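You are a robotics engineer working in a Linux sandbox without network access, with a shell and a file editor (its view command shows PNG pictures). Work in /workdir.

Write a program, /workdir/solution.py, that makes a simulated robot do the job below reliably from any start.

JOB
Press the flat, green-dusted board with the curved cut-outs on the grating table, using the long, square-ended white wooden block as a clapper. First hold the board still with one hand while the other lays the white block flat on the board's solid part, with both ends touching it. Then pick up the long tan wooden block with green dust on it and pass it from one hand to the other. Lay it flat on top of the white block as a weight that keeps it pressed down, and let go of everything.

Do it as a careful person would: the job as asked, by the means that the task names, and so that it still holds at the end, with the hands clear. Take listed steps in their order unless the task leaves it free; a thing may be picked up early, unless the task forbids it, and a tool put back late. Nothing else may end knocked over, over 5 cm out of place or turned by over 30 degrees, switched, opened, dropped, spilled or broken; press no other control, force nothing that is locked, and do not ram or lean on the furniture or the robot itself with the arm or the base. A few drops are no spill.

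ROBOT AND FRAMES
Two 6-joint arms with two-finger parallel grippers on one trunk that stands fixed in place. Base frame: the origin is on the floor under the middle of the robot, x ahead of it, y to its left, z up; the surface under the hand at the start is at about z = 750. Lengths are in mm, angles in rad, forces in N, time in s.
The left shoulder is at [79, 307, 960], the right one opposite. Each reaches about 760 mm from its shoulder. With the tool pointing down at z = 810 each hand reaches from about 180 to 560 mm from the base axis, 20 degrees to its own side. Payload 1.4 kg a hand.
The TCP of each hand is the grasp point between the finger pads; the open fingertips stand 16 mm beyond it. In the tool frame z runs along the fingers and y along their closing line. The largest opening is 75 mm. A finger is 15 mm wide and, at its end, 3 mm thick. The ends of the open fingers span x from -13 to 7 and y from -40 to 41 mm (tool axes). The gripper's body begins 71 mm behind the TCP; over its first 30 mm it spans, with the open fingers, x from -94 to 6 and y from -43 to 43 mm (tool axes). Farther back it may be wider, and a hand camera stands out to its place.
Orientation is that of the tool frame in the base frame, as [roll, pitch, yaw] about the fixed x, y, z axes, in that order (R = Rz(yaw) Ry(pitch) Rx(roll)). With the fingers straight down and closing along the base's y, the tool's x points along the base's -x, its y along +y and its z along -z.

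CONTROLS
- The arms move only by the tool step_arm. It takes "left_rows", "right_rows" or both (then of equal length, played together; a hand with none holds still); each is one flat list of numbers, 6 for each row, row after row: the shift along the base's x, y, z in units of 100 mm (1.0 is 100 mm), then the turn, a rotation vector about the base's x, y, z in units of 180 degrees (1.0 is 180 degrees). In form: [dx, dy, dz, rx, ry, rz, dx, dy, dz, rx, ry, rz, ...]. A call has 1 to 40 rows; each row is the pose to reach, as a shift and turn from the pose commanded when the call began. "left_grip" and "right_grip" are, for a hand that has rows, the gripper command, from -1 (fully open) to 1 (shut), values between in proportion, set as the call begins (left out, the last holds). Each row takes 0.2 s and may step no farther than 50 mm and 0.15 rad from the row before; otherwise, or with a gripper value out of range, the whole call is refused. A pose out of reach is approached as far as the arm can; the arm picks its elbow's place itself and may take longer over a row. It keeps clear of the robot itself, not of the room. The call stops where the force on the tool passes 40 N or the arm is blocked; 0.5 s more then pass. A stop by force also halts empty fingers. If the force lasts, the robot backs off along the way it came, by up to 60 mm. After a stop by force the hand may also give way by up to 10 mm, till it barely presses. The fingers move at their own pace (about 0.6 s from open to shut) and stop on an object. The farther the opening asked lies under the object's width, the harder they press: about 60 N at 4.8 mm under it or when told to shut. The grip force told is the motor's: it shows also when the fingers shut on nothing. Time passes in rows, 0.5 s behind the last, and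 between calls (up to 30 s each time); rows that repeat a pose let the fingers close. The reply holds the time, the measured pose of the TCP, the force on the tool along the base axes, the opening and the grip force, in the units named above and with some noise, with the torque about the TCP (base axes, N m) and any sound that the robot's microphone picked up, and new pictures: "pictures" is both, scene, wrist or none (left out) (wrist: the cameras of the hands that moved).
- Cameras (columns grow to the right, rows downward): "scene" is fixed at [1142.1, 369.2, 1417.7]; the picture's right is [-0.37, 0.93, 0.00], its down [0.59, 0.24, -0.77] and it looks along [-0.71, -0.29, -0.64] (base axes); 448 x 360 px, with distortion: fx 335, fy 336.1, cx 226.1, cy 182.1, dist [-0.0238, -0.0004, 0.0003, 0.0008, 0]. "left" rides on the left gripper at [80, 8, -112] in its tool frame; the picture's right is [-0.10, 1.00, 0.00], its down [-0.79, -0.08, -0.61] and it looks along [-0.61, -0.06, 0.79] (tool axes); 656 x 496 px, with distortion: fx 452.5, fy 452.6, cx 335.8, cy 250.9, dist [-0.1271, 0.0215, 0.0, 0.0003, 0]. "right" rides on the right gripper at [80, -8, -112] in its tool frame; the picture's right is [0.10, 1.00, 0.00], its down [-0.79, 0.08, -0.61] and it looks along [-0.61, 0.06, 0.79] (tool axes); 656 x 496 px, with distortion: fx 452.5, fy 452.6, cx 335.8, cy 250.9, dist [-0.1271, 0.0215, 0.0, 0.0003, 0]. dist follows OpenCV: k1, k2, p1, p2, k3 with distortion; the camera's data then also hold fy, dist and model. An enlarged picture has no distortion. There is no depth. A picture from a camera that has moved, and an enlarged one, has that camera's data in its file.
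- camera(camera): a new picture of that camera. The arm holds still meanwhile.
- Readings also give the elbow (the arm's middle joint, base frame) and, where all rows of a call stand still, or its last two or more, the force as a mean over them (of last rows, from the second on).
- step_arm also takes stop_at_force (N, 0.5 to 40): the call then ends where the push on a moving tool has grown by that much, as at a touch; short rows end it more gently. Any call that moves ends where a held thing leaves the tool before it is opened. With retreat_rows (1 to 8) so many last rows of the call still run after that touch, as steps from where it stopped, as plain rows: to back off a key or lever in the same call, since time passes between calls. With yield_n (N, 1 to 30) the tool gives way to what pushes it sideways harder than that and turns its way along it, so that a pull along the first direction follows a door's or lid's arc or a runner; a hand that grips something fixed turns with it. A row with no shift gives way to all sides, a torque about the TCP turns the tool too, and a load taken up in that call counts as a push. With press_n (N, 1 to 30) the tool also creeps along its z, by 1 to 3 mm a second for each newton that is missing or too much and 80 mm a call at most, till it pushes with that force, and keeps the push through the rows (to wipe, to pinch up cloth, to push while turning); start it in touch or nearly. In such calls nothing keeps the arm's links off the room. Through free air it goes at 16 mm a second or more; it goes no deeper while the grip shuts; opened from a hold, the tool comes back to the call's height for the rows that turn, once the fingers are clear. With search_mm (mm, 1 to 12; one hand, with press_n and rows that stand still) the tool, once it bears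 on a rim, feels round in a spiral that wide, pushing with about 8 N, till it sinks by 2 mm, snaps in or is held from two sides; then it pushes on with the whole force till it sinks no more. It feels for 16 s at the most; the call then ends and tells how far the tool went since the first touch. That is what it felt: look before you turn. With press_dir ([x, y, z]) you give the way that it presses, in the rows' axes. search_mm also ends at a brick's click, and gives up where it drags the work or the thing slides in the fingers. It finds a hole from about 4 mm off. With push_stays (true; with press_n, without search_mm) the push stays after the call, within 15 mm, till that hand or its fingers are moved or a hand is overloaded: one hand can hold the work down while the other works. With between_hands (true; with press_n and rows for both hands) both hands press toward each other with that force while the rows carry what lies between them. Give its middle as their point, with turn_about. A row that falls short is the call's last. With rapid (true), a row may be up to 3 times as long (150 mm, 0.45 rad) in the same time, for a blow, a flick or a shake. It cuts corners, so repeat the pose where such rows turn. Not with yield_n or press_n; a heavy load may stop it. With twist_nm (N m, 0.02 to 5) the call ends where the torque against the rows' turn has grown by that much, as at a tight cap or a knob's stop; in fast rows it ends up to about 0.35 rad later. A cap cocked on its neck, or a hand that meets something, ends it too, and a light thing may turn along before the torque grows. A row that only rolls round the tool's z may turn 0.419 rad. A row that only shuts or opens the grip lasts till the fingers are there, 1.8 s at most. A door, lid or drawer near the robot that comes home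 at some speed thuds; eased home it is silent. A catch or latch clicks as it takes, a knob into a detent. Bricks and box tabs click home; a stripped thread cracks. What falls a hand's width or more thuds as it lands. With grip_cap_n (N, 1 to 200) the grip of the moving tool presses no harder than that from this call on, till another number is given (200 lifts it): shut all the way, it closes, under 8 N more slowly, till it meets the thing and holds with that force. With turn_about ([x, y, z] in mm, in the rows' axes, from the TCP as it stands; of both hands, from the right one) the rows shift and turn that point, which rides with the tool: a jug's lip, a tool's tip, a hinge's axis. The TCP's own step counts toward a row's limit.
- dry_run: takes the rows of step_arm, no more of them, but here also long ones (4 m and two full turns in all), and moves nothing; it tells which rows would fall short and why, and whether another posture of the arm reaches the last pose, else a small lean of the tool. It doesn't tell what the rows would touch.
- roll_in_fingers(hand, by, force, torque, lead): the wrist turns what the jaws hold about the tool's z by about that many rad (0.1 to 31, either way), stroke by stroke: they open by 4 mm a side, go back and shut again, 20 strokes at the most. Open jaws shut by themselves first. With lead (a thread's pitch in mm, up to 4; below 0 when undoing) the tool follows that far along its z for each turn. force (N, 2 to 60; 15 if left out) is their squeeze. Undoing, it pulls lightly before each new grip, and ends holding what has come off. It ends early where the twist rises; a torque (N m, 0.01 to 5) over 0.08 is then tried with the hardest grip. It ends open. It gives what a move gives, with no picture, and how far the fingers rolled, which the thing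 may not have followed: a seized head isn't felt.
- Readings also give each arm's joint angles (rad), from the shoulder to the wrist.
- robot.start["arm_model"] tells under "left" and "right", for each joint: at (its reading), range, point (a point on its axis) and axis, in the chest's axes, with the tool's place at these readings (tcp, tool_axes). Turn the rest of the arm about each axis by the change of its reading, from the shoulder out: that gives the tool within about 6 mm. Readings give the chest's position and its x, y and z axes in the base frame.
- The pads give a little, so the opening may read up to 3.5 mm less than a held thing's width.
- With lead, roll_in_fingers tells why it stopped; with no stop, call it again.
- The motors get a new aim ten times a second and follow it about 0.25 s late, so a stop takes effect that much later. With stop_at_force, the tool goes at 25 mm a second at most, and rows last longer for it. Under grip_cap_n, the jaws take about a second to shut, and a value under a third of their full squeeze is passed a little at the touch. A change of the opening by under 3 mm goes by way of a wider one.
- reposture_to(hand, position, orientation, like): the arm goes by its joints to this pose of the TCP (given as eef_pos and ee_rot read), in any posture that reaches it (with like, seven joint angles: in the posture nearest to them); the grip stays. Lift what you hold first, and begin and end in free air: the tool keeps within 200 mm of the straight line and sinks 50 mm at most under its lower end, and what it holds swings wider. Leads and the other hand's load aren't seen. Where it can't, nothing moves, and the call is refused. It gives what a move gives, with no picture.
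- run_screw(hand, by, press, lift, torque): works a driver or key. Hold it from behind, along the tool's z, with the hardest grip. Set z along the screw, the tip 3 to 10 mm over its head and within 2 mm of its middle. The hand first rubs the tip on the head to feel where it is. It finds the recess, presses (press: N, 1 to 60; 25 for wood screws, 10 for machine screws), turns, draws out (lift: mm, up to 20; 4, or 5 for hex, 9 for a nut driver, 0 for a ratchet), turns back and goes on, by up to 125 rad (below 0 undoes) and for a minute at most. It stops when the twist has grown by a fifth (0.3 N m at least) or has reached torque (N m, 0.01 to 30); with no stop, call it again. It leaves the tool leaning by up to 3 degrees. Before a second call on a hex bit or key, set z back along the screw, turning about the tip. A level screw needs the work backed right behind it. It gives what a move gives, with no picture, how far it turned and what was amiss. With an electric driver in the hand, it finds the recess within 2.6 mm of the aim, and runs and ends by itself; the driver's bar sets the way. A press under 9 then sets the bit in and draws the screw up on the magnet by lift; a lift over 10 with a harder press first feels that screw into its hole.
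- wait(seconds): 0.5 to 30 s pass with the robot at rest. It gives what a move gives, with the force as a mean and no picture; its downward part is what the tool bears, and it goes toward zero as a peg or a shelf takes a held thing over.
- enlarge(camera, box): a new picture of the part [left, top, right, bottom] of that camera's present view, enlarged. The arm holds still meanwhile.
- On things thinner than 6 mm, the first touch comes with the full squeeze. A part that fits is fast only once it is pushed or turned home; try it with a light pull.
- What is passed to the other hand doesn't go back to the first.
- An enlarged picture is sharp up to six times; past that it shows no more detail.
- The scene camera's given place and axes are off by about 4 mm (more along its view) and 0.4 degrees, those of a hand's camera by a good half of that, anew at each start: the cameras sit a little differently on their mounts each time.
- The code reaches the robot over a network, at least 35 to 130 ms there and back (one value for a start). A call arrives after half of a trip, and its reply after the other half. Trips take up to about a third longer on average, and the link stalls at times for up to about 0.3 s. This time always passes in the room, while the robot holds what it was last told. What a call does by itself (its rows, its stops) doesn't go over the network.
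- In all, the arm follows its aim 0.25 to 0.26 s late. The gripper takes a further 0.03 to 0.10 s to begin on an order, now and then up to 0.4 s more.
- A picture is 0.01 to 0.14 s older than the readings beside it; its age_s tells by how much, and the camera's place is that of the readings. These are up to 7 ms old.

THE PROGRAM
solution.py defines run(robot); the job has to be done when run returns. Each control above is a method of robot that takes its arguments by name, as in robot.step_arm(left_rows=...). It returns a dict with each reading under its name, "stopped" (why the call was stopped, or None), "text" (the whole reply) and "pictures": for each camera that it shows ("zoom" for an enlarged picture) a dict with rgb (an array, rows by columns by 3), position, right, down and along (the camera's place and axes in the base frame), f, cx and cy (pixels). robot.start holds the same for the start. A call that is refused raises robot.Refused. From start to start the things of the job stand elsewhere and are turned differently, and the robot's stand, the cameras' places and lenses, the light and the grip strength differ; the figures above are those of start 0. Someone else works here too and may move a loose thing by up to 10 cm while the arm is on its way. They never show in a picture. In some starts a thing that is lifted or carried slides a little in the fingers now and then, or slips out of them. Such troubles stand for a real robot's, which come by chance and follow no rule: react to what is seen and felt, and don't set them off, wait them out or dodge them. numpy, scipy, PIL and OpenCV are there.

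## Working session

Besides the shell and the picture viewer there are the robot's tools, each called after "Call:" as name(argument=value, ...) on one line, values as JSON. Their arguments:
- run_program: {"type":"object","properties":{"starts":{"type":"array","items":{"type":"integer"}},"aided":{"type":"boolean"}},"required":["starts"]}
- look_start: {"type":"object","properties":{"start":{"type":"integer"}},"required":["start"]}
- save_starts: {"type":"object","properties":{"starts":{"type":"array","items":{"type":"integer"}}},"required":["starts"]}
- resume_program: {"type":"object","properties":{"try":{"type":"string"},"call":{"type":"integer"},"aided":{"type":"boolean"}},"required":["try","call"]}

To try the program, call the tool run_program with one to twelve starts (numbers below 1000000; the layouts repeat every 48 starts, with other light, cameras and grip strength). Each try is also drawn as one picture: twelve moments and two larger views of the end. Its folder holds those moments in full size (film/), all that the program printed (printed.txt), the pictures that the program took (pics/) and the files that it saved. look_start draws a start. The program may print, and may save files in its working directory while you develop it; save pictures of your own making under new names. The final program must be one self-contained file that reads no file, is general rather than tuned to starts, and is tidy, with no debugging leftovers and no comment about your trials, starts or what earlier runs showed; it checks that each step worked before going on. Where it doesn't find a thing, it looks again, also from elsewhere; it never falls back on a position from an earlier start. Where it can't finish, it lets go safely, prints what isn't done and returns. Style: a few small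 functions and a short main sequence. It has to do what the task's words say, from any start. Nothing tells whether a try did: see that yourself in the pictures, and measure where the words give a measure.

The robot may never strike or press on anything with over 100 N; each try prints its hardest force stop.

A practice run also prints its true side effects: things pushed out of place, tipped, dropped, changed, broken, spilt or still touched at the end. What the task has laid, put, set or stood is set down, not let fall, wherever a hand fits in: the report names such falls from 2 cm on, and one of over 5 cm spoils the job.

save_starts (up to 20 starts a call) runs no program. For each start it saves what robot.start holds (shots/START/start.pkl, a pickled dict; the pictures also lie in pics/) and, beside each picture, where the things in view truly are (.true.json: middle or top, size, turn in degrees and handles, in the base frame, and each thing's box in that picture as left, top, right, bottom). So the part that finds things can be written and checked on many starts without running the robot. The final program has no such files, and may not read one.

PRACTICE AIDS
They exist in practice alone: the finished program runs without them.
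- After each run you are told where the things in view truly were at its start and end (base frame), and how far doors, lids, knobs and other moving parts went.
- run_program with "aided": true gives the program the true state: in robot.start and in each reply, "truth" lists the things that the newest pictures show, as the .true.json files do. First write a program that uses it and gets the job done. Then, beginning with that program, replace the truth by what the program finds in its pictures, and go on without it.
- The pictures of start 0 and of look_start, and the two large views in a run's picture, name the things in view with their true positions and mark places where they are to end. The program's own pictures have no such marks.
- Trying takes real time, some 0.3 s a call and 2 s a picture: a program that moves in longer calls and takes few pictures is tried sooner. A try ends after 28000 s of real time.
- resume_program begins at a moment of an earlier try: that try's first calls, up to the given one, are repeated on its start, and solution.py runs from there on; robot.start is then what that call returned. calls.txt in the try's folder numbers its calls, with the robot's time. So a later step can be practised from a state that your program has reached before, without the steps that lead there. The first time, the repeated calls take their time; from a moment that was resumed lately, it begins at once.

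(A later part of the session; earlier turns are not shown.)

View /workdir/runs/044_start630/film.png

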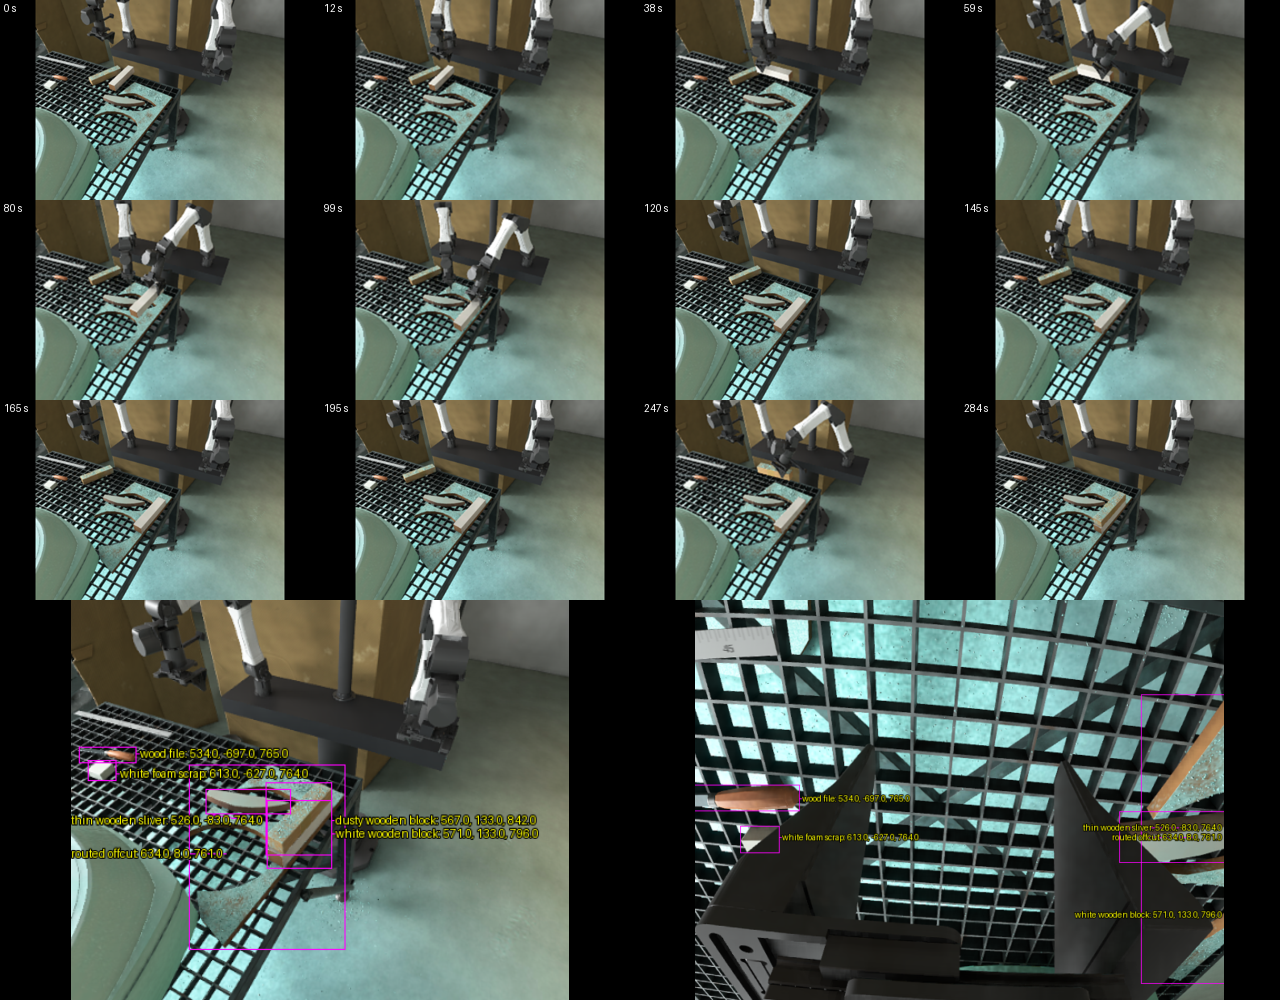

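```bash
cd /workdir; sed -n 1,360p solution.py
```

```text
"""Lay the white block on the held board, then pass the dusty block between the hands and stack it on top.

Poses are 4x4 matrices in the base frame (mm). A block's x axis runs along it, its z axis up.
A hand's z axis runs from the TCP back along the fingers, its x axis away from its camera.
"""
from itertools import islice, product

import cv2
import numpy as np
from numpy.linalg import inv, norm
from scipy.spatial.transform import Rotation

TABLE = 750.0
CARRY_HEIGHT = 885.0
SLAB = np.array([(x, y, 860) for x in (176, 40) for y in (-240, 240)])  # the grey top between the arms' feet


class Trouble(Exception):
    """A step did not work."""


def frame(x=0.0, y=0.0, z=0.0, heading=0.0, pitch=0.0, roll=0.0):
    """A pose from a place and angles in degrees."""
    pose = np.eye(4)
    pose[:3, :3] = Rotation.from_euler("ZYX", [heading, pitch, roll], degrees=True).as_matrix()
    pose[:3, 3] = x, y, z
    return pose


def parts(pose):
    """x, y, z, heading, pitch and roll of a pose."""
    return np.r_[pose[:3, 3], Rotation.from_matrix(pose[:3, :3]).as_euler("ZYX", degrees=True)]


def raised(pose, by):
    return frame(z=by) @ pose


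def apart(one, other):
    """How far apart two poses of a thing are, seen from above, 100 mm to either side of its middle."""
    return max(norm((one - other)[:2] @ (x, 0, 0, 1)) for x in (-100, 100))


def aligned(pose, heading):
    """The same block, described from the end that makes it point nearest to this heading."""
    return pose if np.cos(np.radians(parts(pose)[3] - heading)) > 0 else pose @ frame(heading=180)


# ---------------------------------------------------------------- seeing

def ramp(value, zero, one):
    return np.clip((value - zero) / (one - zero), 0, 1)


def tints(rgb, blur):
    """Warmth (red over blue), greenness and brightness of the blurred picture."""
    red, green, blue = cv2.split(np.log(cv2.GaussianBlur(rgb.astype(np.float32), (0, 0), blur) + 6))
    return red - blue, 2 * green - red - blue, np.exp((red + green + blue) / 3)


def colour_cast(picture, outlines):
    """The warmth that a camera lends to the robot's own grey parts, which lie within these outlines."""
    inside = cv2.fillPoly(np.zeros(picture["rgb"].shape[:2], np.uint8), outlines, 1) > 0
    return float(np.median(tints(picture["rgb"], 2)[0][inside])) if inside.any() else 0.0


def colour_masks(picture, scale):
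    """How well each pixel fits each kind of surface; scale is in pixels per mm."""
    warm, green, light = tints(picture["rgb"], 0.7)
    mean_warm, mean_green, _ = tints(picture["rgb"], max(2 * scale, 0.7))
    warm, mean_warm = np.array([warm, mean_warm]) - picture["cast"] * ramp(light, 260, 210)
    lit = 0.5 * ramp(light, 30, 60) + 0.5 * ramp(light, 60, 130)
    white = lit * ramp(green, 0.18, 0.09) * ramp(warm, 0.4, 0.22) * ramp(warm, -0.25, -0.13)
    bar = np.ones((2 * int(3 * scale) + 1,) * 2, np.uint8)
    return {
        "wood": np.maximum(ramp(warm, 0.08, 0.3) * ramp(light, 12, 24) - picture.get("other_wood", 0), 0),
        "white": cv2.morphologyEx(white, cv2.MORPH_OPEN, bar),
        "dusty": lit * ramp(mean_green, 0.04, 0.12) * ramp(mean_warm, -0.24, -0.08) * ramp(mean_warm, 0.6, 0.3),
        "green": ramp(light, 40, 80) * ramp(green, 0.1, 0.2) * ramp(warm, 0.15, -0.05),
    }


class Thing:
    """An upright prism, kept as points round each face with the edge's direction and the face's normal.

    A search for it begins about the point zone, at headings of up to turn; a close look has to score over least.
    """

    def __init__(self, name, outline, height, top_colour, side_colours, zone, turn, least):
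        self.name, self.height, self.zone, self.turn, self.least = name, height, zone, turn, least
        self.forget()
        top = np.c_[outline, np.full(len(outline), height / 2)]
        low = top - [0, 0, height]
        faces = [(top, top_colour)]
        faces += [(np.array([top[i - 1], low[i - 1], low[i], top[i]]), c) for i, c in enumerate(side_colours)]
        self.corners, self.rims = np.r_[top, low], {}
        spacing = norm(top - np.roll(top, 1, 0), axis=1).sum() / 160
        for face, colour in faces:
            normal = np.cross(face, np.roll(face, -1, 0)).sum(0)
            for a, b in zip(face, np.roll(face, -1, 0)):
                count = int(norm(b - a) / spacing) + 1
                self.rims.setdefault(colour, []).extend(
                    (a + (b - a) * (i + 0.5) / count, (b - a) / norm(b - a), normal) for i in range(count))
        self.rims = {colour: np.array(rim, np.float32) for colour, rim in self.rims.items()}

    def forget(self):
        self.near, self.misses = self.zone, 0
        self.last_seen = self.laid_at = self.backdrop = None

    def search(self, picture):
        """The best fit on a stretch of the table that widens with every miss."""
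        reach = min(200 + 90 * self.misses, 470)
        return fit(picture, self, frame(*self.near, TABLE + self.height / 2), (reach, reach, 0, self.turn, 0, 0))

    def note(self, pose, fault="is not to be seen"):
        """Keep where the thing is seen; None means that it has to be searched for."""
        self.last_seen = pose
        if pose is None:
            self.misses += 1
            raise Trouble(f"the {self.name} {fault}")


def rectangle(length, width):
    return np.array([(1, 1), (-1, 1), (-1, -1), (1, -1)]) * (length / 2, width / 2)


BOARD_OUTLINE = [(-286, -122), (-135, -145), (-172, -90), (-190, -50), (-176, 45), (-152, 110), (-77, 42), (-38, -48),
                 (-37, -95), (-46, -172), (62, -170), (8, -122), (-16, -70), (-19, -10), (-8, 40), (15, 78), (55, 97),
                 (110, 88), (160, 52), (194, 8), (206, -25), (242, 10), (268, 55), (286, 112), (-262, 168)]
BOARD = Thing("board", BOARD_OUTLINE, 22, "green", ["wood"] * 25, (620, 80), 30, 0.28)
WHITE = Thing("white block", rectangle(235, 50), 48, "white", ["wood", "white"] * 2, (400, -170), 100, 0.42)
DUSTY = Thing("dusty block", rectangle(228, 50), 45, "dusty", ["wood"] * 4, (400, -340), 100, 0.42)


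def camera_axes(picture):
    return np.array([picture["right"], picture["down"], picture["along"]])


def pixels(picture, points):
    """Columns and rows of points given in the camera's axes, with x, y and z along the second last index."""
    depth = np.where(points[..., 2, :] > 15, points[..., 2, :], np.nan)
    x, y = points[..., 0, :] / depth, points[..., 1, :] / depth
    k1, k2 = map(float, picture.get("dist", (0, 0))[:2])
    square = x * x + y * y
    bend = 1 + square * (k1 + k2 * square)
    return picture["f"] * bend * x + picture["cx"], picture.get("fy", picture["f"]) * bend * y + picture["cy"]


def contrast(picture, mask, rim, turns, centres, reach):
    """For many poses: the mask reach mm inside each rim point less the mask as far outside (NaN where out of
    sight), and the rim's length in the picture there."""
    axes = camera_axes(picture)
    turns, centres = (axes @ turns).astype(np.float32), ((centres - picture["position"]) @ axes.T).astype(np.float32)
    facing = -np.einsum("nij,ni->nj", turns, centres) @ rim[:, 2].T > (rim[:, 0] * rim[:, 2]).sum(1)
    points = turns @ rim[:, 0].T + centres[..., None]
    ahead, _, above = SLAB[0] - picture["position"]
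    past_slab = axes @ (max(-above, 0), 0, ahead) @ points > 0
    u, v = pixels(picture, points)
    u_on, v_on = pixels(picture, points + turns @ rim[:, 1].T)
    length = np.hypot(u_on - u, v_on - v) + 1e-6
    gain = np.maximum(reach * picture["f"] / points[:, 2].clip(15), 1.5).astype(np.float32) / length
    du, dv = (v_on - v) * gain, (u - u_on) * gain
    inside, outside = (cv2.remap(mask, np.nan_to_num(u + s * du, nan=-9), np.nan_to_num(v + s * dv, nan=-9),
                                 cv2.INTER_LINEAR, borderValue=np.nan) for s in (1, -1))
    return np.where(facing & past_slab, inside - outside, np.nan), length


def contrasts(picture, masks, thing, turns, centres, reach, every):
    """contrast() over all of a thing's rims."""
    return np.concatenate([contrast(picture, masks[colour], rim[::every], turns, centres, reach)
                           for colour, rim in thing.rims.items()], axis=2)


def silhouette(picture, pose, corners):
    """The outline, in the picture, of the convex body with these corners."""
    points = np.asarray(corners) @ pose[:3, :3].T + pose[:3, 3] - picture["position"]
    outline = np.column_stack(pixels(picture, camera_axes(picture) @ points.T))
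    return cv2.convexHull(np.nan_to_num(outline).clip(-5000, 5000).astype(np.int32))


def clear_view(picture):
    """1 where the picture shows the room, NaN where the gripper or its load is in the way."""
    clear = np.ones(picture["rgb"].shape[:2], np.float32)
    for outline in picture.get("hidden", ()):
        cv2.fillConvexPoly(clear, outline, np.nan)
    return clear


def fit(picture, thing, guess, spread, pivot=(0, 0, 0)):
    """The best score, and its pose, within spread (as in frame) of the guess, turning about a point of the thing.

    A population of poses is bred from coarse to fine; a pose scores where its edges lie on the colours' borders.
    The guess's place along x is kept unless it scores clearly worse, as both ends of a block may be out of sight.
    """
    random, spread = np.random.default_rng(0), np.array(spread, float)
    scale = picture["f"] / norm(guess[:3, 3] - picture["position"])
    masks, clear = colour_masks(picture, scale), clear_view(picture)
    grain = np.array([1, 0.6, 0.6, 0.5, 0.4, 0.4])
    tries = random.uniform(-1, 1, (int(np.clip(np.prod(1 + spread / grain / 5), 2000, 40000)), 6))
    for blur in (12, 10, 8, 6, 5, 4, 3, 3, 2, 2, 1.5, 1.2, 1, 0.8, 0.8):
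        sigma = max(0.4 * blur * scale, 0.6)
        soft = {colour: cv2.GaussianBlur(masks[colour], (0, 0), sigma) * clear for colour in thing.rims}
        scores = []
        for shifts in np.array_split(tries * spread, len(tries) // 4000 + 1):
            turns = guess[:3, :3] @ Rotation.from_euler("ZYX", shifts[:, 3:], degrees=True).as_matrix()
            centres = guess[:3, 3] + (shifts[:, :3] + pivot) @ guess[:3, :3].T - turns @ pivot
            steps, lengths = contrasts(picture, soft, thing, turns, centres, blur, int(blur / 3) + 1)
            scores.append(np.nansum((steps - 0.25) * lengths, 1) / steps.shape[1] / scale)
        tries = tries[np.argsort(0.001 * (tries ** 2).sum(1) - np.concatenate(scores))][:2000]
        distinct = np.unique(np.round(tries * spread / (grain * blur ** 2 / 3)), axis=0, return_index=True)[1]
        best = tries[np.sort(distinct)[:int(20 * blur) + 20]]
        a, b, c = best[(random.random((3, 800)) ** 2 * len(best)).astype(int)]
        jitter = random.normal(size=a.shape) * random.random((800, 1)) * np.minimum(grain * blur / (spread + 1e-6), 0.3)
        tries = np.r_[best, np.clip(a + 0.5 * (b - c) * random.integers(0, 2, (800, 1)) + jitter, -1, 1)]
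    shift = best[0] * spread
    poses = np.array([guess @ frame(*pivot) @ frame(x, *shift[1:]) @ inv(frame(*pivot)) for x in (shift[0], 0)])
    steps, lengths = contrasts(picture, soft, thing, poses[:, :3, :3], poses[:, :3, 3], 3, 1)
    scores = np.nansum(steps * lengths, 1) / np.maximum(np.nansum(0 * steps + lengths, 1), 80 * scale)
    return scores[0], poses[int(scores[1] > scores[0] - 0.02)]


def find(least, picture, thing, *search):
    """The fitted pose, or None if it scores under least. A thing that is missed again and again may be half hidden."""
    score, pose = fit(picture, thing, *search)
    return pose if score > least * (1 if thing.misses < 2 else 0.6) else None


def rays(picture, points):
    """Directions, in the base frame, in which these pixels look."""
    lens = np.array([[picture["f"], 0, picture["cx"]], [0, picture["fy"], picture["cy"]], [0, 0, 1]])
    flat = cv2.undistortPoints(points.astype(float).reshape(-1, 1, 2), lens, np.array(picture["dist"]))[:, 0]
    directions = np.c_[flat, np.ones(len(flat))] @ camera_axes(picture)
    return directions / norm(directions, axis=1, keepdims=True)


def grating_tilt(picture):
    """The small turn that makes the grating's bars run along x and y; None if too few of them are seen."""
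    grey = (16 * np.sqrt(cv2.cvtColor(picture["rgb"], cv2.COLOR_RGB2GRAY).astype(float))).astype(np.uint8)
    lines = cv2.createLineSegmentDetector().detect(grey)[0].reshape(-1, 2, 2)
    length = norm(lines[:, 0] - lines[:, 1], axis=1)
    u, v = np.minimum(lines.mean(1).astype(int), np.array(grey.shape[::-1]) - 1).T
    masks = colour_masks(picture, 2)
    clear = cv2.blur(10 * np.isnan(clear_view(picture)) + masks["wood"] + masks["white"], (17, 17))[v, u] < 0.1
    first, last = rays(picture, lines[:, 0]), rays(picture, lines[:, 1])
    keep = clear & (length > 12) & (first[:, 2] < -0.15)
    planes, middles, length = np.cross(first, last)[keep], (first + last)[keep] / 2, length[keep]
    planes /= norm(planes, axis=1, keepdims=True)
    turn, each = np.eye(3), np.arange(len(planes))
    for tolerance in np.radians([6, 5, 4, 3, 3, 2, 2, 1.5, 1, 1, 0.7, 0.7, 0.5, 0.5]):
        normals, lever = planes @ turn.T, np.sqrt(1 - (middles @ turn.T)[:, :2] ** 2)
        axis = np.argmin(abs(normals[:, :2] / lever), axis=1)
        miss = (normals[:, :2] / lever)[each, axis]
        slope = np.cross(normals, np.eye(3)[axis]) / lever[each, axis, None]
        weights = np.minimum(length, 40) / (1 + (miss / tolerance) ** 2) ** 2
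        weighted = slope.T * weights
        turn = Rotation.from_rotvec(-np.linalg.solve(weighted @ slope + np.eye(3), weighted @ miss)).as_matrix() @ turn
    return turn if weights.sum() > 1000 and np.linalg.eigvalsh(weighted @ slope)[0] > 40 else None


# ---------------------------------------------------------------- moving

# Corners of the gripper's body and of one finger, in the hand's frame.
BODY = [(x, y, z) for x in (-6, 94) for y in (-60, 60) for z in (61, 100)]
FINGER = np.array([(-7, 0, -16), (13, 4, -16), (-12, 0, 65), (-12, 23, 65), (90, 0, 71), (90, 23, 71)])


class Hand:
    """One arm, with the block it holds (load), that block's pose in it (grasp) and its readings' error (tilt)."""

    def __init__(self, robot, side, readings):
        self.robot, self.side, self.readings = robot, side, readings
        self.sign = 1 if side == "left" else -1
        self.tilt = np.eye(3)
        self.load, self.grasp, self.has_held, self.balks = None, None, set(), 0

    def read(self, name):
        return self.readings[f"{self.side}_{name}"]

    @property
    def pose(self):
        pose = frame(*self.read("eef_pos"))
        pose[:3, :3] = self.tilt @ Rotation.from_euler("xyz", self.read("ee_rot")).as_matrix() @ np.diag([-1, 1, -1])
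        return pose

    def outward(self, pose):
        """Heading from the arm's foot to a pose."""
        return np.degrees(np.arctan2(pose[1, 3] - 300 * self.sign, pose[0, 3] - 60))

    def rows(self, goals, stride, swing):
        """step_arm rows through these poses, each of at most stride mm and swing degrees."""
        here, rows = self.pose, []
        last = parts(here)
        for goal in map(parts, goals):
            way = goal - last
            count = int(max(norm(way[:3]) / stride, norm(way[3:]) / swing)) + 1
            for share in np.arange(1, count + 1) / count:
                pose = frame(*(last + share * way))
                turn = Rotation.from_matrix(pose[:3, :3] @ here[:3, :3].T).as_rotvec()
                rows.append(np.r_[(pose - here)[:3, 3] / 100, self.tilt.T @ turn / np.pi])
            last = goal
        return np.array(rows)

    def step(self, rows, **options):
        reply = self.robot.step_arm(**{f"{self.side}_rows": np.ravel(rows).tolist()}, **options)
        self.readings.update(reply)
        if self.load:
            self.load.near = (self.pose @ self.grasp)[:2, 3]
            if not self.gripping():
                raise Trouble(f"the {self.load.name} is not in the {self.side} hand")
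        return reply["stopped"]

    def reaches(self, *goals):
        rows = self.rows(goals, 40, 8)
        return "every row is in reach" in self.robot.dry_run(**{f"{self.side}_rows": rows.ravel().tolist()})["text"]

    def move(self, *goals, stride=35):
        rows = self.rows(goals, stride, 7)
        stopped = self.step(rows[:40])
        if stopped:
            raise Trouble(f"the {self.side} hand was stopped: {stopped}")
        if len(rows) > 40:
            self.move(goals[-1], stride=stride)

    def settle(self, goal):
        """Go gently to a pose near by, and take out what the soft joints leave over."""
        for _ in range(4):
            self.step(self.rows([goal], 10, 4)[:40], stop_at_force=20)
            off = parts(inv(goal) @ self.pose)
            if norm(off[:3]) < 3 and norm(off[3:]) < 1.5:
                return
        if norm(off[:3]) > 10:
            self.balks += 1
            raise Trouble(f"the {self.side} hand does not get to its place")

    def bear_down(self, force, **options):
        """Creep down until the fingertips or their load rest on something."""
        for _ in range(10):
            height = self.pose[2, 3]
            self.step(np.zeros((10, 6)), press_n=force, press_dir=[0, 0, -1], **options)
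            if height - self.pose[2, 3] < 2.5:
                return
        raise Trouble(f"the {self.side} hand meets nothing below it")

    def fingers(self, command):
        self.step(np.zeros(6), **{f"{self.side}_grip": command})

    def release(self):
        self.load = None
        self.fingers(-1)

    def gripping(self):
        return 38 < self.read("grip_width") < 57 and self.read("gripper_force") > 10

    def look(self):
        """A picture from this hand; the grating in it shows how the hand is truly turned."""
        picture = dict(self.robot.camera(camera=self.side)["pictures"][self.side])
        pose, half = self.pose, self.read("grip_width") / 2
        pose[:3, :3] = self.tilt.T @ pose[:3, :3]
        fingers = [silhouette(picture, pose, (FINGER + (0, half, 0)) * (1, s, 1)) for s in (1, -1)]
        picture.update(cast=colour_cast(picture, fingers), hidden=[silhouette(picture, pose, BODY), *fingers])
```

```bash
cd /workdir; sed -n 361,700p solution.py
```

```text
        if self.load:
            picture["hidden"].append(silhouette(picture, pose @ self.grasp, self.load.corners * 1.05))
        tilt = grating_tilt(picture)
        if tilt is not None:
            self.tilt = tilt
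        for axis in ("right", "down", "along"):
            picture[axis] = self.tilt @ picture[axis]
        picture["position"] = pose[:3, 3] + self.tilt @ (picture["position"] - pose[:3, 3])
        return picture

    def take(self, block, pose):
        """Shut the fingers on a block, which they centre and square up."""
        along, _, up, _, pitch, _ = parts(inv(self.pose) @ pose)
        self.load, self.grasp = block, frame(along, 0, up, pitch=pitch)
        block.last_seen = None
        self.fingers(1)
        self.has_held.add(block)
        self.balks = 0

    def check_load(self):
        """The held block's pose. At a steep lean only its end is in view, so a small turn is tried first."""
        picture = self.look()
        along, _, up, _, pitch, _ = parts(self.grasp)
        guess = self.pose @ frame(along, 0, up, pitch=pitch)
        picture["hidden"] = picture["hidden"][:1]
        turned, slid = (4, 5, 0, 2, 32, 2), (20, 5, 22, 2, 32, 2)
        for spread in [slid] if pitch < 36 else [turned, slid]:
            seen = find(0.35, picture, self.load, guess, spread, (inv(guess) @ self.pose)[:3, 3])
            if seen is not None and abs(parts(inv(guess) @ seen)[4]) < 8:
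                break
        if seen is not None:
            self.grasp = inv(self.pose) @ seen
        return self.pose @ self.grasp

    def carry(self, place, stride=25):
        self.move(place @ inv(self.grasp), stride=stride)

    def lift(self):
        x, y, _, heading, *_ = parts(self.pose @ self.grasp)
        self.carry(frame(x, y, CARRY_HEIGHT + 10, heading), stride=20)

    def put_down(self):
        self.bear_down(4)
        self.park()

    def park(self):
        """Let go, draw back along the fingers, then go up and aside."""
        self.load = None
        if 3 < self.read("grip_width") < 72:
            self.release()
        back = self.pose @ frame(z=np.clip(950 - self.pose[2, 3], 0, 70))
        self.move(back, raised(back, max(900 - back[2, 3], 0)), stride=20)
        self.move(frame(320, 380 * self.sign, 990))


# ---------------------------------------------------------------- the job

STRIP = frame(-65, 122, (BOARD.height + WHITE.height) / 2, -6)  # the white block on the board's solid long side
ON_TOP = frame(z=(WHITE.height + DUSTY.height) / 2)
HOLD_SPOT = frame(-205, -100, BOARD.height / 2)
HANDOVER = frame(370, -90, CARRY_HEIGHT, 90)
ASIDE = frame(260, -500, 885, -45)  # the idle right hand, below the scene camera's view of the board
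WAITING = frame(-20, -25, 80)  # a carried block, from the place where it is to lie
TOLERANCE = np.array([13, 6, 1, 3, 1, 1])  # of a laid block, in the order of parts()

# Ways to hold a block, best first: the hand, then the arguments of grip_on().
GRIPS = [("left", 30, 45), ("left", 22, 45), ("right", 28, 60), ("right", 21, 63), ("right", 8, 74), ("right", 0, 76),
         ("right", 8, 60), ("right", 0, 60), ("left", 40, 45), ("left", 10, 45), ("right", 0, 52)]
GRIPS += [("right", 0, 66, roll) for roll in (8, -8, 13, -13)]


def grip_on(lean, offset, roll=0):
    """The hand's pose on a block: behind the middle and leaning back, which leaves room for the other hand."""
    return frame(-offset, 0, 4 + abs(roll) / 2, pitch=-lean, roll=roll)


def overhang(lean):
    """How far a leaning gripper stands out ahead of its TCP."""
    return 94 * np.cos(np.radians(lean)) - 48 * np.sin(np.radians(lean))


def scene_picture(robot, around=None):
    """A new picture from the scene camera, or a close-up around a pose."""
    view = robot.start["pictures"]["scene"]
    if around is None:
        picture = robot.camera(camera="scene")["pictures"]["scene"]
    else:
        size, half = view["rgb"].shape[1::-1], np.array([90, 72])
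        middle = np.ravel(pixels(view, camera_axes(view) @ (around[:3, 3:] - view["position"][:, None])))
        middle = np.clip(middle, half, size - half).astype(int)
        picture = robot.enlarge(camera="scene", box=np.r_[middle - half, middle + half].tolist())["pictures"]["zoom"]
    return dict(picture, cast=colour_cast(view, [silhouette(view, frame(), SLAB)]))


def lookouts(hands):
    """Pictures of the table from above, taken by these hands."""
    for hand in hands:
        for y, heading in ((380, 0), (140, -10)):
            hand.move(frame(290, y * hand.sign, 1000, heading * hand.sign))
            yield hand.look()
        hand.park()


def locate(left, right, thing):
    """Where a thing was last seen; if it is lost, the scene camera searches and, in doubt, the hands' cameras."""
    if thing.last_seen is None:
        fits = [] if thing.misses % 2 else [thing.search(scene_picture(left.robot))]
        if not fits or fits[0][0] < 0.4:
            fits += map(thing.search, lookouts(hand for hand in (left, right) if not hand.load))
        score, pose = max(fits, key=lambda found: found[0])
        thing.note(pose if score > 0.15 else None)
    return thing.last_seen


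def confirm(hand, thing, expected, within=25):
    """A thing's pose as the hand sees it once the arm has stopped swaying; it has to be near the expected one."""
    hand.readings.update(hand.robot.wait(seconds=1))
    pose = find(thing.least, hand.look(), thing, expected, (110, 110, 30, min(thing.turn, 40), 0, 0))
    thing.note(pose if pose is not None and pose[2, 3] < TABLE + 80 else None)
    if apart(pose, expected) > within:
        raise Trouble(f"the {thing.name} is not where it was expected")
    return pose


def grips_in_reach(hands, pose):
    """Best first: a hand that reaches the block, the block's pose from the end to hold it by, and the grip on it."""
    for margin, (side, *style) in product((18, 0), GRIPS):
        for hand in (hand for hand in hands if hand.side == side):
            near_end, grip = aligned(pose, hand.outward(pose)), grip_on(*style)
            for end in (near_end, near_end @ frame(heading=180)):
                if hand.reaches(raised(end @ grip, 110), frame(-margin, 0, -10) @ end @ grip):
                    yield hand, end, grip


def check_hold(hand):
    """A block that has swung down in the fingers is lowered about its low end, to be picked up afresh."""
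    x, y, _, heading, pitch, _ = parts(hand.check_load() @ frame(90))
    if pitch > 18:
        hand.carry(frame(x, y, TABLE + 48, heading) @ frame(-115), stride=10)
        hand.put_down()
        raise Trouble(f"the block swung down in the {hand.side} hand")


def pick(hands, block, pose):
    """Come down on the block, looking again at each stage in case it is moved, and lift it."""
    failed_grips = sum(hand.balks for hand in hands)
    options = list(islice(grips_in_reach(hands, pose), failed_grips + 1))
    if not options:
        block.note(None, "is out of reach")
    hand, pose, grip = options[-1]
    hand.fingers(-0.62 if failed_grips % 2 else -1)  # a narrower opening fits in beside a close neighbour
    hand.move(raised(pose @ grip, 110))
    pose = confirm(hand, block, pose, within=40)
    hand.move(raised(pose @ grip, 65))
    for height in (48, 0):
        pose = confirm(hand, block, pose)
        hand.settle(raised(pose @ grip, height))
    hand.take(block, pose)
    hand.lift()
    check_hold(hand)


def pass_over(right, left):
    """The right hand holds its block out across the robot, and the left takes it from the other end."""
    block = right.load
    left.release()
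    for _ in range(2):
        right.carry(HANDOVER)
        check_hold(right)
    along, _, _, _, pitch, _ = parts(inv(right.grasp))
    taken = along + overhang(-pitch) + 10
    lean = next((lean for lean in (30, 34, 38) if taken + overhang(lean) < 76), 42)
    grip = grip_on(lean, np.clip(taken + overhang(lean), 45, 90))
    pose = aligned(right.pose @ right.grasp, -90)
    for back, up in ((60, 45), (35, 20)):
        left.move(pose @ frame(-back, 0, up) @ grip)
        pose = find(0.35, left.look(), block, pose, (35, 25, 20, 8, 12, 3))
        if pose is None or not right.gripping():
            raise Trouble(f"the left hand does not see the {block.name} in the right hand")
    left.settle(pose @ grip)
    left.take(block, pose)
    right.park()
    left.lift()
    check_hold(left)


def fetch(left, right, block, hands):
    """Get a block into the left hand, the one that reaches the board's solid side."""
    if not (left.load or right.load):
        pick([left] if block in left.has_held else hands, block, locate(left, right, block))
    if right.load:
        pass_over(right, left)


def hold_board(hand, board):
    """Press the shut fingertips on the board's near corner, and keep them there."""
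    def touch():
        spot = board @ HOLD_SPOT
        return frame(*spot[:3, 3], hand.outward(spot), -25) @ frame(z=16)

    hand.fingers(1)
    hand.move(raised(touch(), 150) @ frame(pitch=10))
    board = confirm(hand, BOARD, board, within=40)
    hand.move(raised(touch(), 55))
    board = confirm(hand, BOARD, board, within=35)
    hand.settle(raised(touch(), 20))
    hand.bear_down(10, push_stays=True)
    board = confirm(hand, BOARD, board, within=35)
    if np.any(abs(hand.pose - touch())[:3, 3] > (30, 30, 12)):
        raise Trouble("the fingertips did not come to rest on the board")


def sight(robot, thing, guess, within):
    """A thing's pose in a close-up from the scene camera; height and tilt, which that cannot tell, stay as guessed.

    Wood that shows in the thing's backdrop, a close-up from before it came, is not counted as part of it.
    """
    picture, before = scene_picture(robot, guess), thing.backdrop
    if before:
        zoom = picture["f"] / before["f"]
        warp = np.c_[zoom * np.eye(2), [picture[centre] - zoom * before[centre] for centre in ("cx", "cy")]]
        picture["other_wood"] = cv2.warpAffine(colour_masks(before, 1)["wood"], warp, picture["rgb"].shape[1::-1])
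    pose = find(0.2, picture, thing, guess, (within, within, 0, 10, 0, 0))
    if pose is None:
        thing.note(None, "is not where the scene camera should show it")
    return pose


def survey(left, right, thing, above_table):
    """The scene camera's view of a thing to lay a block on."""
    x, y, _, heading, *_ = parts(aligned(locate(left, right, thing), 0))
    return sight(left.robot, thing, frame(x, y, TABLE + above_table + thing.height / 2, heading), 55)


def lies_right(robot, block, place, slack):
    """Whether a block lies in its place, and the shift from it to that place."""
    shift = inv(sight(robot, block, place, 25)) @ place
    return np.all(abs(parts(shift)) < slack * TOLERANCE), shift


def take_aim(hand, place):
    """Hover over a place that the scene camera has seen, and find out where the hand's own readings put it."""
    aim = place
    for height, within in ((45, 45), (20, 25)):
        hand.carry(raised(aim, height), stride=20)
        held = hand.check_load()
        aim, earlier = held @ inv(sight(hand.robot, hand.load, place @ inv(aim) @ held, within)) @ place, aim
    if apart(aim, earlier) > 15:
        raise Trouble(f"two sightings of the held {hand.load.name} disagree")
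    return aim


def set_down(hand, place):
    """Lower the held block until it rests, and let go only when it is seen to lie flat in its place."""
    hand.check_load()
    block, aim = hand.load, take_aim(hand, place)
    for slack in (1, 1.2, 1.4, 1.5):
        hand.settle(aim @ frame(-6, 0, 10) @ inv(hand.grasp))
        hand.bear_down(4)
        x, y, z, heading, pitch, _ = parts(hand.check_load())
        if z < place[2, 3] - 30:
            raise Trouble(f"the {block.name} came down beside its place")
        in_place, shift = lies_right(hand.robot, block, place, slack)
        aim = frame(x, y, z, heading) @ shift
        if in_place and abs(pitch) < 4.5 * slack:
            break
        hand.carry(frame(x, y, z + 35, heading, pitch), stride=15)
        hand.carry(raised(aim, 25), stride=15)
        hand.check_load()
    else:
        raise Trouble(f"the {block.name} does not come to rest in its place")
    block.last_seen = block.laid_at = place
    hand.release()
    hand.move(raised(hand.pose, 80), stride=15)
    if not lies_right(hand.robot, block, place, 1.8)[0]:
        raise Trouble(f"the {block.name} did not stay in its place")


def lay_clapper(left, right):
    """lay the white block on the board while the board is held"""
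    board = locate(left, right, BOARD)
    fetch(left, right, WHITE, (left, right))
    left.carry(survey(left, right, BOARD, 0) @ STRIP @ WAITING)
    hold_board(right, board)
    set_down(left, survey(left, right, BOARD, 0) @ STRIP)


def lay_weight(left, right):
    """pass the dusty block between the hands and lay it on the white block"""
    fetch(left, right, DUSTY, (right,))
    left.carry(aligned(HANDOVER, -90))
    locate(left, right, WHITE)
    right.move(ASIDE)
    clapper = survey(left, right, WHITE, BOARD.height)
    if apart(clapper, WHITE.laid_at) > 35:
        raise Trouble("the white block no longer lies where it was laid")
    DUSTY.backdrop = scene_picture(left.robot, clapper)
    left.carry(clapper @ ON_TOP @ WAITING)
    set_down(left, clapper @ ON_TOP)


def make_room(left, right):
    """Park the empty hands, and lift what a hand still holds."""
    for hand in sorted((right, left), key=Hand.gripping):
        if hand.load and hand.gripping():
            hand.lift()
        else:
            hand.park()


def let_go(left, right):
    """set down what is still held and draw both hands clear"""
    for hand in (hand for hand in (left, right) if hand.load):
        hand.put_down()


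def persist(step, left, right):
    """Run a step from a clear start, again and again until its checks pass; tells whether they did."""
    for _ in range(14):
        try:
            make_room(left, right)
            step(left, right)
            return True
        except (Trouble, left.robot.Refused) as trouble:
            print(f"Trouble: {trouble}.")
    return False


def run(robot):
    readings = dict(robot.start)
    left, right = Hand(robot, "left", readings), Hand(robot, "right", readings)
    for thing in (BOARD, WHITE, DUSTY):
        thing.forget()
    to_do = [lay_clapper, lay_weight]
    while to_do and persist(to_do[0], left, right):
        to_do.pop(0)
    if not persist(let_go, left, right):
        to_do.append(let_go)
    for step in to_do:
        print(f"Not done: {step.__doc__}.")
```

Call:
run_program(starts=[636,637,638,639,640,641,642,643,644,645,646,647])

```text
start 636: the program ran to its end; ended at 176 s after 114 calls; force stops 0; side effects: none; picture: runs/045_start636/film.png
truly, at the start (base frame, mm): routed offcut middle [626.0, 107.0, 761.0], turned 180.0 degrees; white wooden block middle [398.0, -135.0, 774.0], turned 10.0 degrees; dusty wooden block middle [445.0, -301.0, 772.0], turned -139.0 degrees; thin wooden sliver middle [495.0, 40.0, 764.0], turned 180.0 degrees; wood file middle [546.0, -598.0, 765.0], turned -81.0 degrees
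truly, at the end (base frame, mm): routed offcut middle [625.0, 107.0, 761.0], turned 180.0 degrees; white wooden block middle [561.0, 233.0, 796.0], turned -7.0 degrees; dusty wooden block middle [559.0, 234.0, 842.0], turned -7.0 degrees; wood file middle [546.0, -598.0, 765.0], turned -81.0 degrees; medium hex key middle [465.0, -680.0, 754.0], turned -174.0 degrees; white foam scrap middle [625.0, -528.0, 764.0], turned -168.0 degrees; steel rule middle [369.0, -722.0, 751.0], turned 94.0 degrees

start 637: the program ran to its end; ended at 266 s after 170 calls; force stops 0; side effects: none; picture: runs/045_start637/film.png
truly, at the start (base frame, mm): routed offcut middle [705.0, 107.0, 761.0], turned 180.0 degrees; white wooden block middle [367.0, -23.0, 774.0], turned 89.0 degrees; dusty wooden block middle [571.0, -314.0, 772.0], turned 85.0 degrees; thin wooden sliver middle [598.0, 33.0, 767.0], turned 102.0 degrees
truly, at the end (base frame, mm): routed offcut middle [704.0, 107.0, 761.0], turned 180.0 degrees; white wooden block middle [635.0, 229.0, 796.0], turned 174.0 degrees; dusty wooden block middle [637.0, 226.0, 842.0], turned 174.0 degrees; wood file middle [605.0, -598.0, 765.0], turned -81.0 degrees; medium hex key middle [524.0, -680.0, 754.0], turned -174.0 degrees; steel rule middle [428.0, -722.0, 751.0], turned 94.0 degrees
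Trouble: the white block is not in the left hand.

start 638: the program ran to its end; ended at 230 s after 165 calls; force stops 0; side effects: none; picture: runs/045_start638/film.png
truly, at the start (base frame, mm): routed offcut middle [551.0, 152.0, 761.0], turned 180.0 degrees; white wooden block middle [288.0, -70.0, 774.0], turned 180.0 degrees; dusty wooden block middle [394.0, -242.0, 772.0], turned -149.0 degrees; thin wooden sliver middle [466.0, 97.0, 764.0], turned 180.0 degrees; wood file middle [442.0, -548.0, 765.0], turned -81.0 degrees; white foam scrap middle [521.0, -478.0, 764.0], turned -168.0 degrees
truly, at the end (base frame, mm): routed offcut middle [551.0, 152.0, 761.0], turned 180.0 degrees; white wooden block middle [479.0, 276.0, 796.0], turned -5.0 degrees; dusty wooden block middle [475.0, 277.0, 842.0], turned -5.0 degrees; wood file middle [442.0, -548.0, 765.0], turned -81.0 degrees; white foam scrap middle [521.0, -478.0, 764.0], turned -168.0 degrees; medium hex key middle [361.0, -630.0, 754.0], turned -174.0 degrees; steel rule middle [265.0, -672.0, 751.0], turned 94.0 degrees; thin wooden sliver middle [466.0, 97.0, 764.0], turned 180.0 degrees
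Trouble: the dusty block is not where it was expected.

start 639: the program ran to its end; ended at 220 s after 148 calls; force stops 0; side effects: none; picture: runs/045_start639/film.png
truly, at the start (base frame, mm): routed offcut middle [669.0, 107.0, 761.0], turned 180.0 degrees; white wooden block middle [390.0, -120.0, 774.0], turned 2.0 degrees; dusty wooden block middle [506.0, -346.0, 772.0], turned 36.0 degrees; thin wooden sliver middle [544.0, 55.0, 764.0], turned 180.0 degrees; wood file middle [569.0, -598.0, 765.0], turned -81.0 degrees
truly, at the end (base frame, mm): routed offcut middle [669.0, 107.0, 761.0], turned 180.0 degrees; white wooden block middle [593.0, 231.0, 796.0], turned -5.0 degrees; dusty wooden block middle [582.0, 236.0, 842.0], turned 175.0 degrees; wood file middle [569.0, -598.0, 765.0], turned -81.0 degrees; medium hex key middle [488.0, -680.0, 754.0], turned -174.0 degrees; steel rule middle [392.0, -722.0, 751.0], turned 94.0 degrees; white foam scrap middle [648.0, -528.0, 764.0], turned -168.0 degrees
Trouble: the board is not where it was expected.
Trouble: the dusty block is not where it was expected.

start 640: the program ran to its end; ended at 190 s after 132 calls; force stops 0; side effects: none; picture: runs/045_start640/film.png
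truly, at the start (base frame, mm): routed offcut middle [546.0, 108.0, 761.0], turned 180.0 degrees; white wooden block middle [373.0, -110.0, 774.0], turned -2.0 degrees; dusty wooden block middle [345.0, -197.0, 772.0], turned 4.0 degrees; thin wooden sliver middle [456.0, 55.0, 764.0], turned 180.0 degrees
truly, at the end (base frame, mm): routed offcut middle [546.0, 107.0, 761.0], turned 180.0 degrees; white wooden block middle [474.0, 235.0, 796.0], turned -7.0 degrees; dusty wooden block middle [471.0, 238.0, 842.0], turned 173.0 degrees; wood file middle [445.0, -598.0, 765.0], turned -81.0 degrees; white foam scrap middle [525.0, -528.0, 764.0], turned -168.0 degrees; medium hex key middle [365.0, -680.0, 754.0], turned -174.0 degrees; steel rule middle [269.0, -722.0, 751.0], turned 94.0 degrees; thin wooden sliver middle [456.0, 55.0, 764.0], turned 180.0 degrees

start 641: the program ran to its end; ended at 197 s after 137 calls; force stops 0; side effects: none; picture: runs/045_start641/film.png
truly, at the start (base frame, mm): routed offcut middle [584.0, 82.0, 761.0], turned 180.0 degrees; white wooden block middle [325.0, -177.0, 774.0], turned -9.0 degrees; dusty wooden block middle [317.0, -391.0, 772.0], turned 37.0 degrees; thin wooden sliver middle [476.0, 40.0, 764.0], turned 180.0 degrees; wood file middle [484.0, -623.0, 765.0], turned -81.0 degrees; white foam scrap middle [563.0, -553.0, 764.0], turned -168.0 degrees
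truly, at the end (base frame, mm): routed offcut middle [584.0, 82.0, 761.0], turned 180.0 degrees; white wooden block middle [525.0, 205.0, 796.0], turned 173.0 degrees; dusty wooden block middle [528.0, 203.0, 842.0], turned 174.0 degrees; wood file middle [484.0, -623.0, 765.0], turned -81.0 degrees; white foam scrap middle [563.0, -553.0, 764.0], turned -168.0 degrees; medium hex key middle [403.0, -705.0, 754.0], turned -174.0 degrees; steel rule middle [307.0, -747.0, 751.0], turned 94.0 degrees; thin wooden sliver middle [476.0, 40.0, 764.0], turned 180.0 degrees

start 642: the program ran to its end; ended at 211 s after 134 calls; force stops 0; side effects: none; picture: runs/045_start642/film.png
truly, at the start (base frame, mm): routed offcut middle [737.0, 57.0, 761.0], turned 180.0 degrees; white wooden block middle [367.0, -185.0, 774.0], turned -110.0 degrees; dusty wooden block middle [556.0, -345.0, 772.0], turned -50.0 degrees
truly, at the end (base frame, mm): routed offcut middle [736.0, 57.0, 761.0], turned 180.0 degrees; white wooden block middle [667.0, 182.0, 796.0], turned -6.0 degrees; dusty wooden block middle [662.0, 185.0, 842.0], turned 174.0 degrees; wood file middle [637.0, -648.0, 765.0], turned -81.0 degrees

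start 643: the program ran to its end; ended at 224 s after 141 calls; force stops 0; side effects: none; picture: runs/045_start643/film.png
truly, at the start (base frame, mm): routed offcut middle [672.0, 167.0, 761.0], turned 180.0 degrees; white wooden block middle [470.0, -67.0, 774.0], turned -178.0 degrees; dusty wooden block middle [483.0, -281.0, 772.0], turned -29.0 degrees; thin wooden sliver middle [540.0, 90.0, 764.0], turned 180.0 degrees; wood file middle [590.0, -548.0, 765.0], turned -81.0 degrees
truly, at the end (base frame, mm): routed offcut middle [672.0, 167.0, 761.0], turned 180.0 degrees; white wooden block middle [604.0, 291.0, 796.0], turned 174.0 degrees; dusty wooden block middle [602.0, 293.0, 842.0], turned 174.0 degrees; wood file middle [590.0, -548.0, 765.0], turned -81.0 degrees; medium hex key middle [509.0, -630.0, 754.0], turned -174.0 degrees; steel rule middle [413.0, -672.0, 751.0], turned 94.0 degrees; thin wooden sliver middle [539.0, 109.0, 764.0], turned 178.0 degrees; white foam scrap middle [669.0, -478.0, 764.0], turned -168.0 degrees

start 644: the program ran to its end; ended at 217 s after 143 calls; force stops 0; side effects: none; picture: runs/045_start644/film.png
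truly, at the start (base frame, mm): routed offcut middle [584.0, 52.0, 761.0], turned 180.0 degrees; white wooden block middle [430.0, -211.0, 774.0], turned -169.0 degrees; dusty wooden block middle [332.0, -449.0, 772.0], turned 17.0 degrees; thin wooden sliver middle [476.0, -44.0, 764.0], turned -180.0 degrees; wood file middle [484.0, -652.0, 765.0], turned -81.0 degrees; white foam scrap middle [563.0, -582.0, 764.0], turned -168.0 degrees
truly, at the end (base frame, mm): routed offcut middle [584.0, 52.0, 761.0], turned 180.0 degrees; white wooden block middle [505.0, 181.0, 796.0], turned -7.0 degrees; dusty wooden block middle [502.0, 181.0, 842.0], turned 173.0 degrees; wood file middle [484.0, -652.0, 765.0], turned -81.0 degrees; white foam scrap middle [563.0, -582.0, 764.0], turned -168.0 degrees; medium hex key middle [403.0, -734.0, 754.0], turned -174.0 degrees; thin wooden sliver middle [476.0, -44.0, 764.0], turned -180.0 degrees

start 645: the program ran to its end; ended at 216 s after 147 calls; force stops 0; side effects: none; picture: runs/045_start645/film.png
truly, at the start (base frame, mm): routed offcut middle [670.0, 157.0, 761.0], turned 180.0 degrees; white wooden block middle [363.0, -103.0, 774.0], turned 167.0 degrees; dusty wooden block middle [418.0, -304.0, 772.0], turned -145.0 degrees; thin wooden sliver middle [545.0, 105.0, 764.0], turned 180.0 degrees; wood file middle [569.0, -548.0, 765.0], turned -81.0 degrees
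truly, at the end (base frame, mm): routed offcut middle [670.0, 157.0, 761.0], turned 180.0 degrees; white wooden block middle [605.0, 285.0, 796.0], turned 174.0 degrees; dusty wooden block middle [606.0, 289.0, 842.0], turned -5.0 degrees; wood file middle [569.0, -548.0, 765.0], turned -81.0 degrees; medium hex key middle [488.0, -630.0, 754.0], turned -174.0 degrees; steel rule middle [392.0, -672.0, 751.0], turned 94.0 degrees; white foam scrap middle [648.0, -478.0, 764.0], turned -168.0 degrees; thin wooden sliver middle [545.0, 105.0, 764.0], turned 180.0 degrees

start 646: the program ran to its end; ended at 243 s after 176 calls; force stops 0; side effects: none; picture: runs/045_start646/film.png
truly, at the start (base frame, mm): routed offcut middle [534.0, 30.0, 761.0], turned 180.0 degrees; white wooden block middle [349.0, -236.0, 774.0], turned -7.0 degrees; dusty wooden block middle [242.0, -423.0, 772.0], turned 53.0 degrees; thin wooden sliver middle [426.0, -91.0, 764.0], turned 180.0 degrees; wood file middle [434.0, -675.0, 765.0], turned -81.0 degrees; white foam scrap middle [513.0, -605.0, 764.0], turned -168.0 degrees
truly, at the end (base frame, mm): routed offcut middle [534.0, 30.0, 761.0], turned 180.0 degrees; white wooden block middle [465.0, 159.0, 796.0], turned 173.0 degrees; dusty wooden block middle [464.0, 162.0, 842.0], turned -8.0 degrees; wood file middle [434.0, -675.0, 765.0], turned -81.0 degrees; white foam scrap middle [513.0, -605.0, 764.0], turned -168.0 degrees; thin wooden sliver middle [426.0, -91.0, 764.0], turned 180.0 degrees; medium hex key middle [353.0, -757.0, 754.0], turned -174.0 degrees
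Trouble: the white block is not where it was expected.

start 647: the program ran to its end; ended at 204 s after 142 calls; force stops 0; side effects: none; picture: runs/045_start647/film.png
truly, at the start (base frame, mm): routed offcut middle [668.0, 57.0, 761.0], turned 180.0 degrees; white wooden block middle [369.0, -182.0, 774.0], turned 175.0 degrees; dusty wooden block middle [363.0, -414.0, 772.0], turned 134.0 degrees; thin wooden sliver middle [575.0, -18.0, 764.0], turned 173.0 degrees; wood file middle [567.0, -648.0, 765.0], turned -81.0 degrees
truly, at the end (base frame, mm): routed offcut middle [667.0, 57.0, 761.0], turned 180.0 degrees; white wooden block middle [611.0, 175.0, 796.0], turned -8.0 degrees; dusty wooden block middle [614.0, 175.0, 842.0], turned -8.0 degrees; wood file middle [567.0, -648.0, 765.0], turned -81.0 degrees; white foam scrap middle [646.0, -578.0, 764.0], turned -168.0 degrees; medium hex key middle [486.0, -730.0, 754.0], turned -174.0 degrees
```

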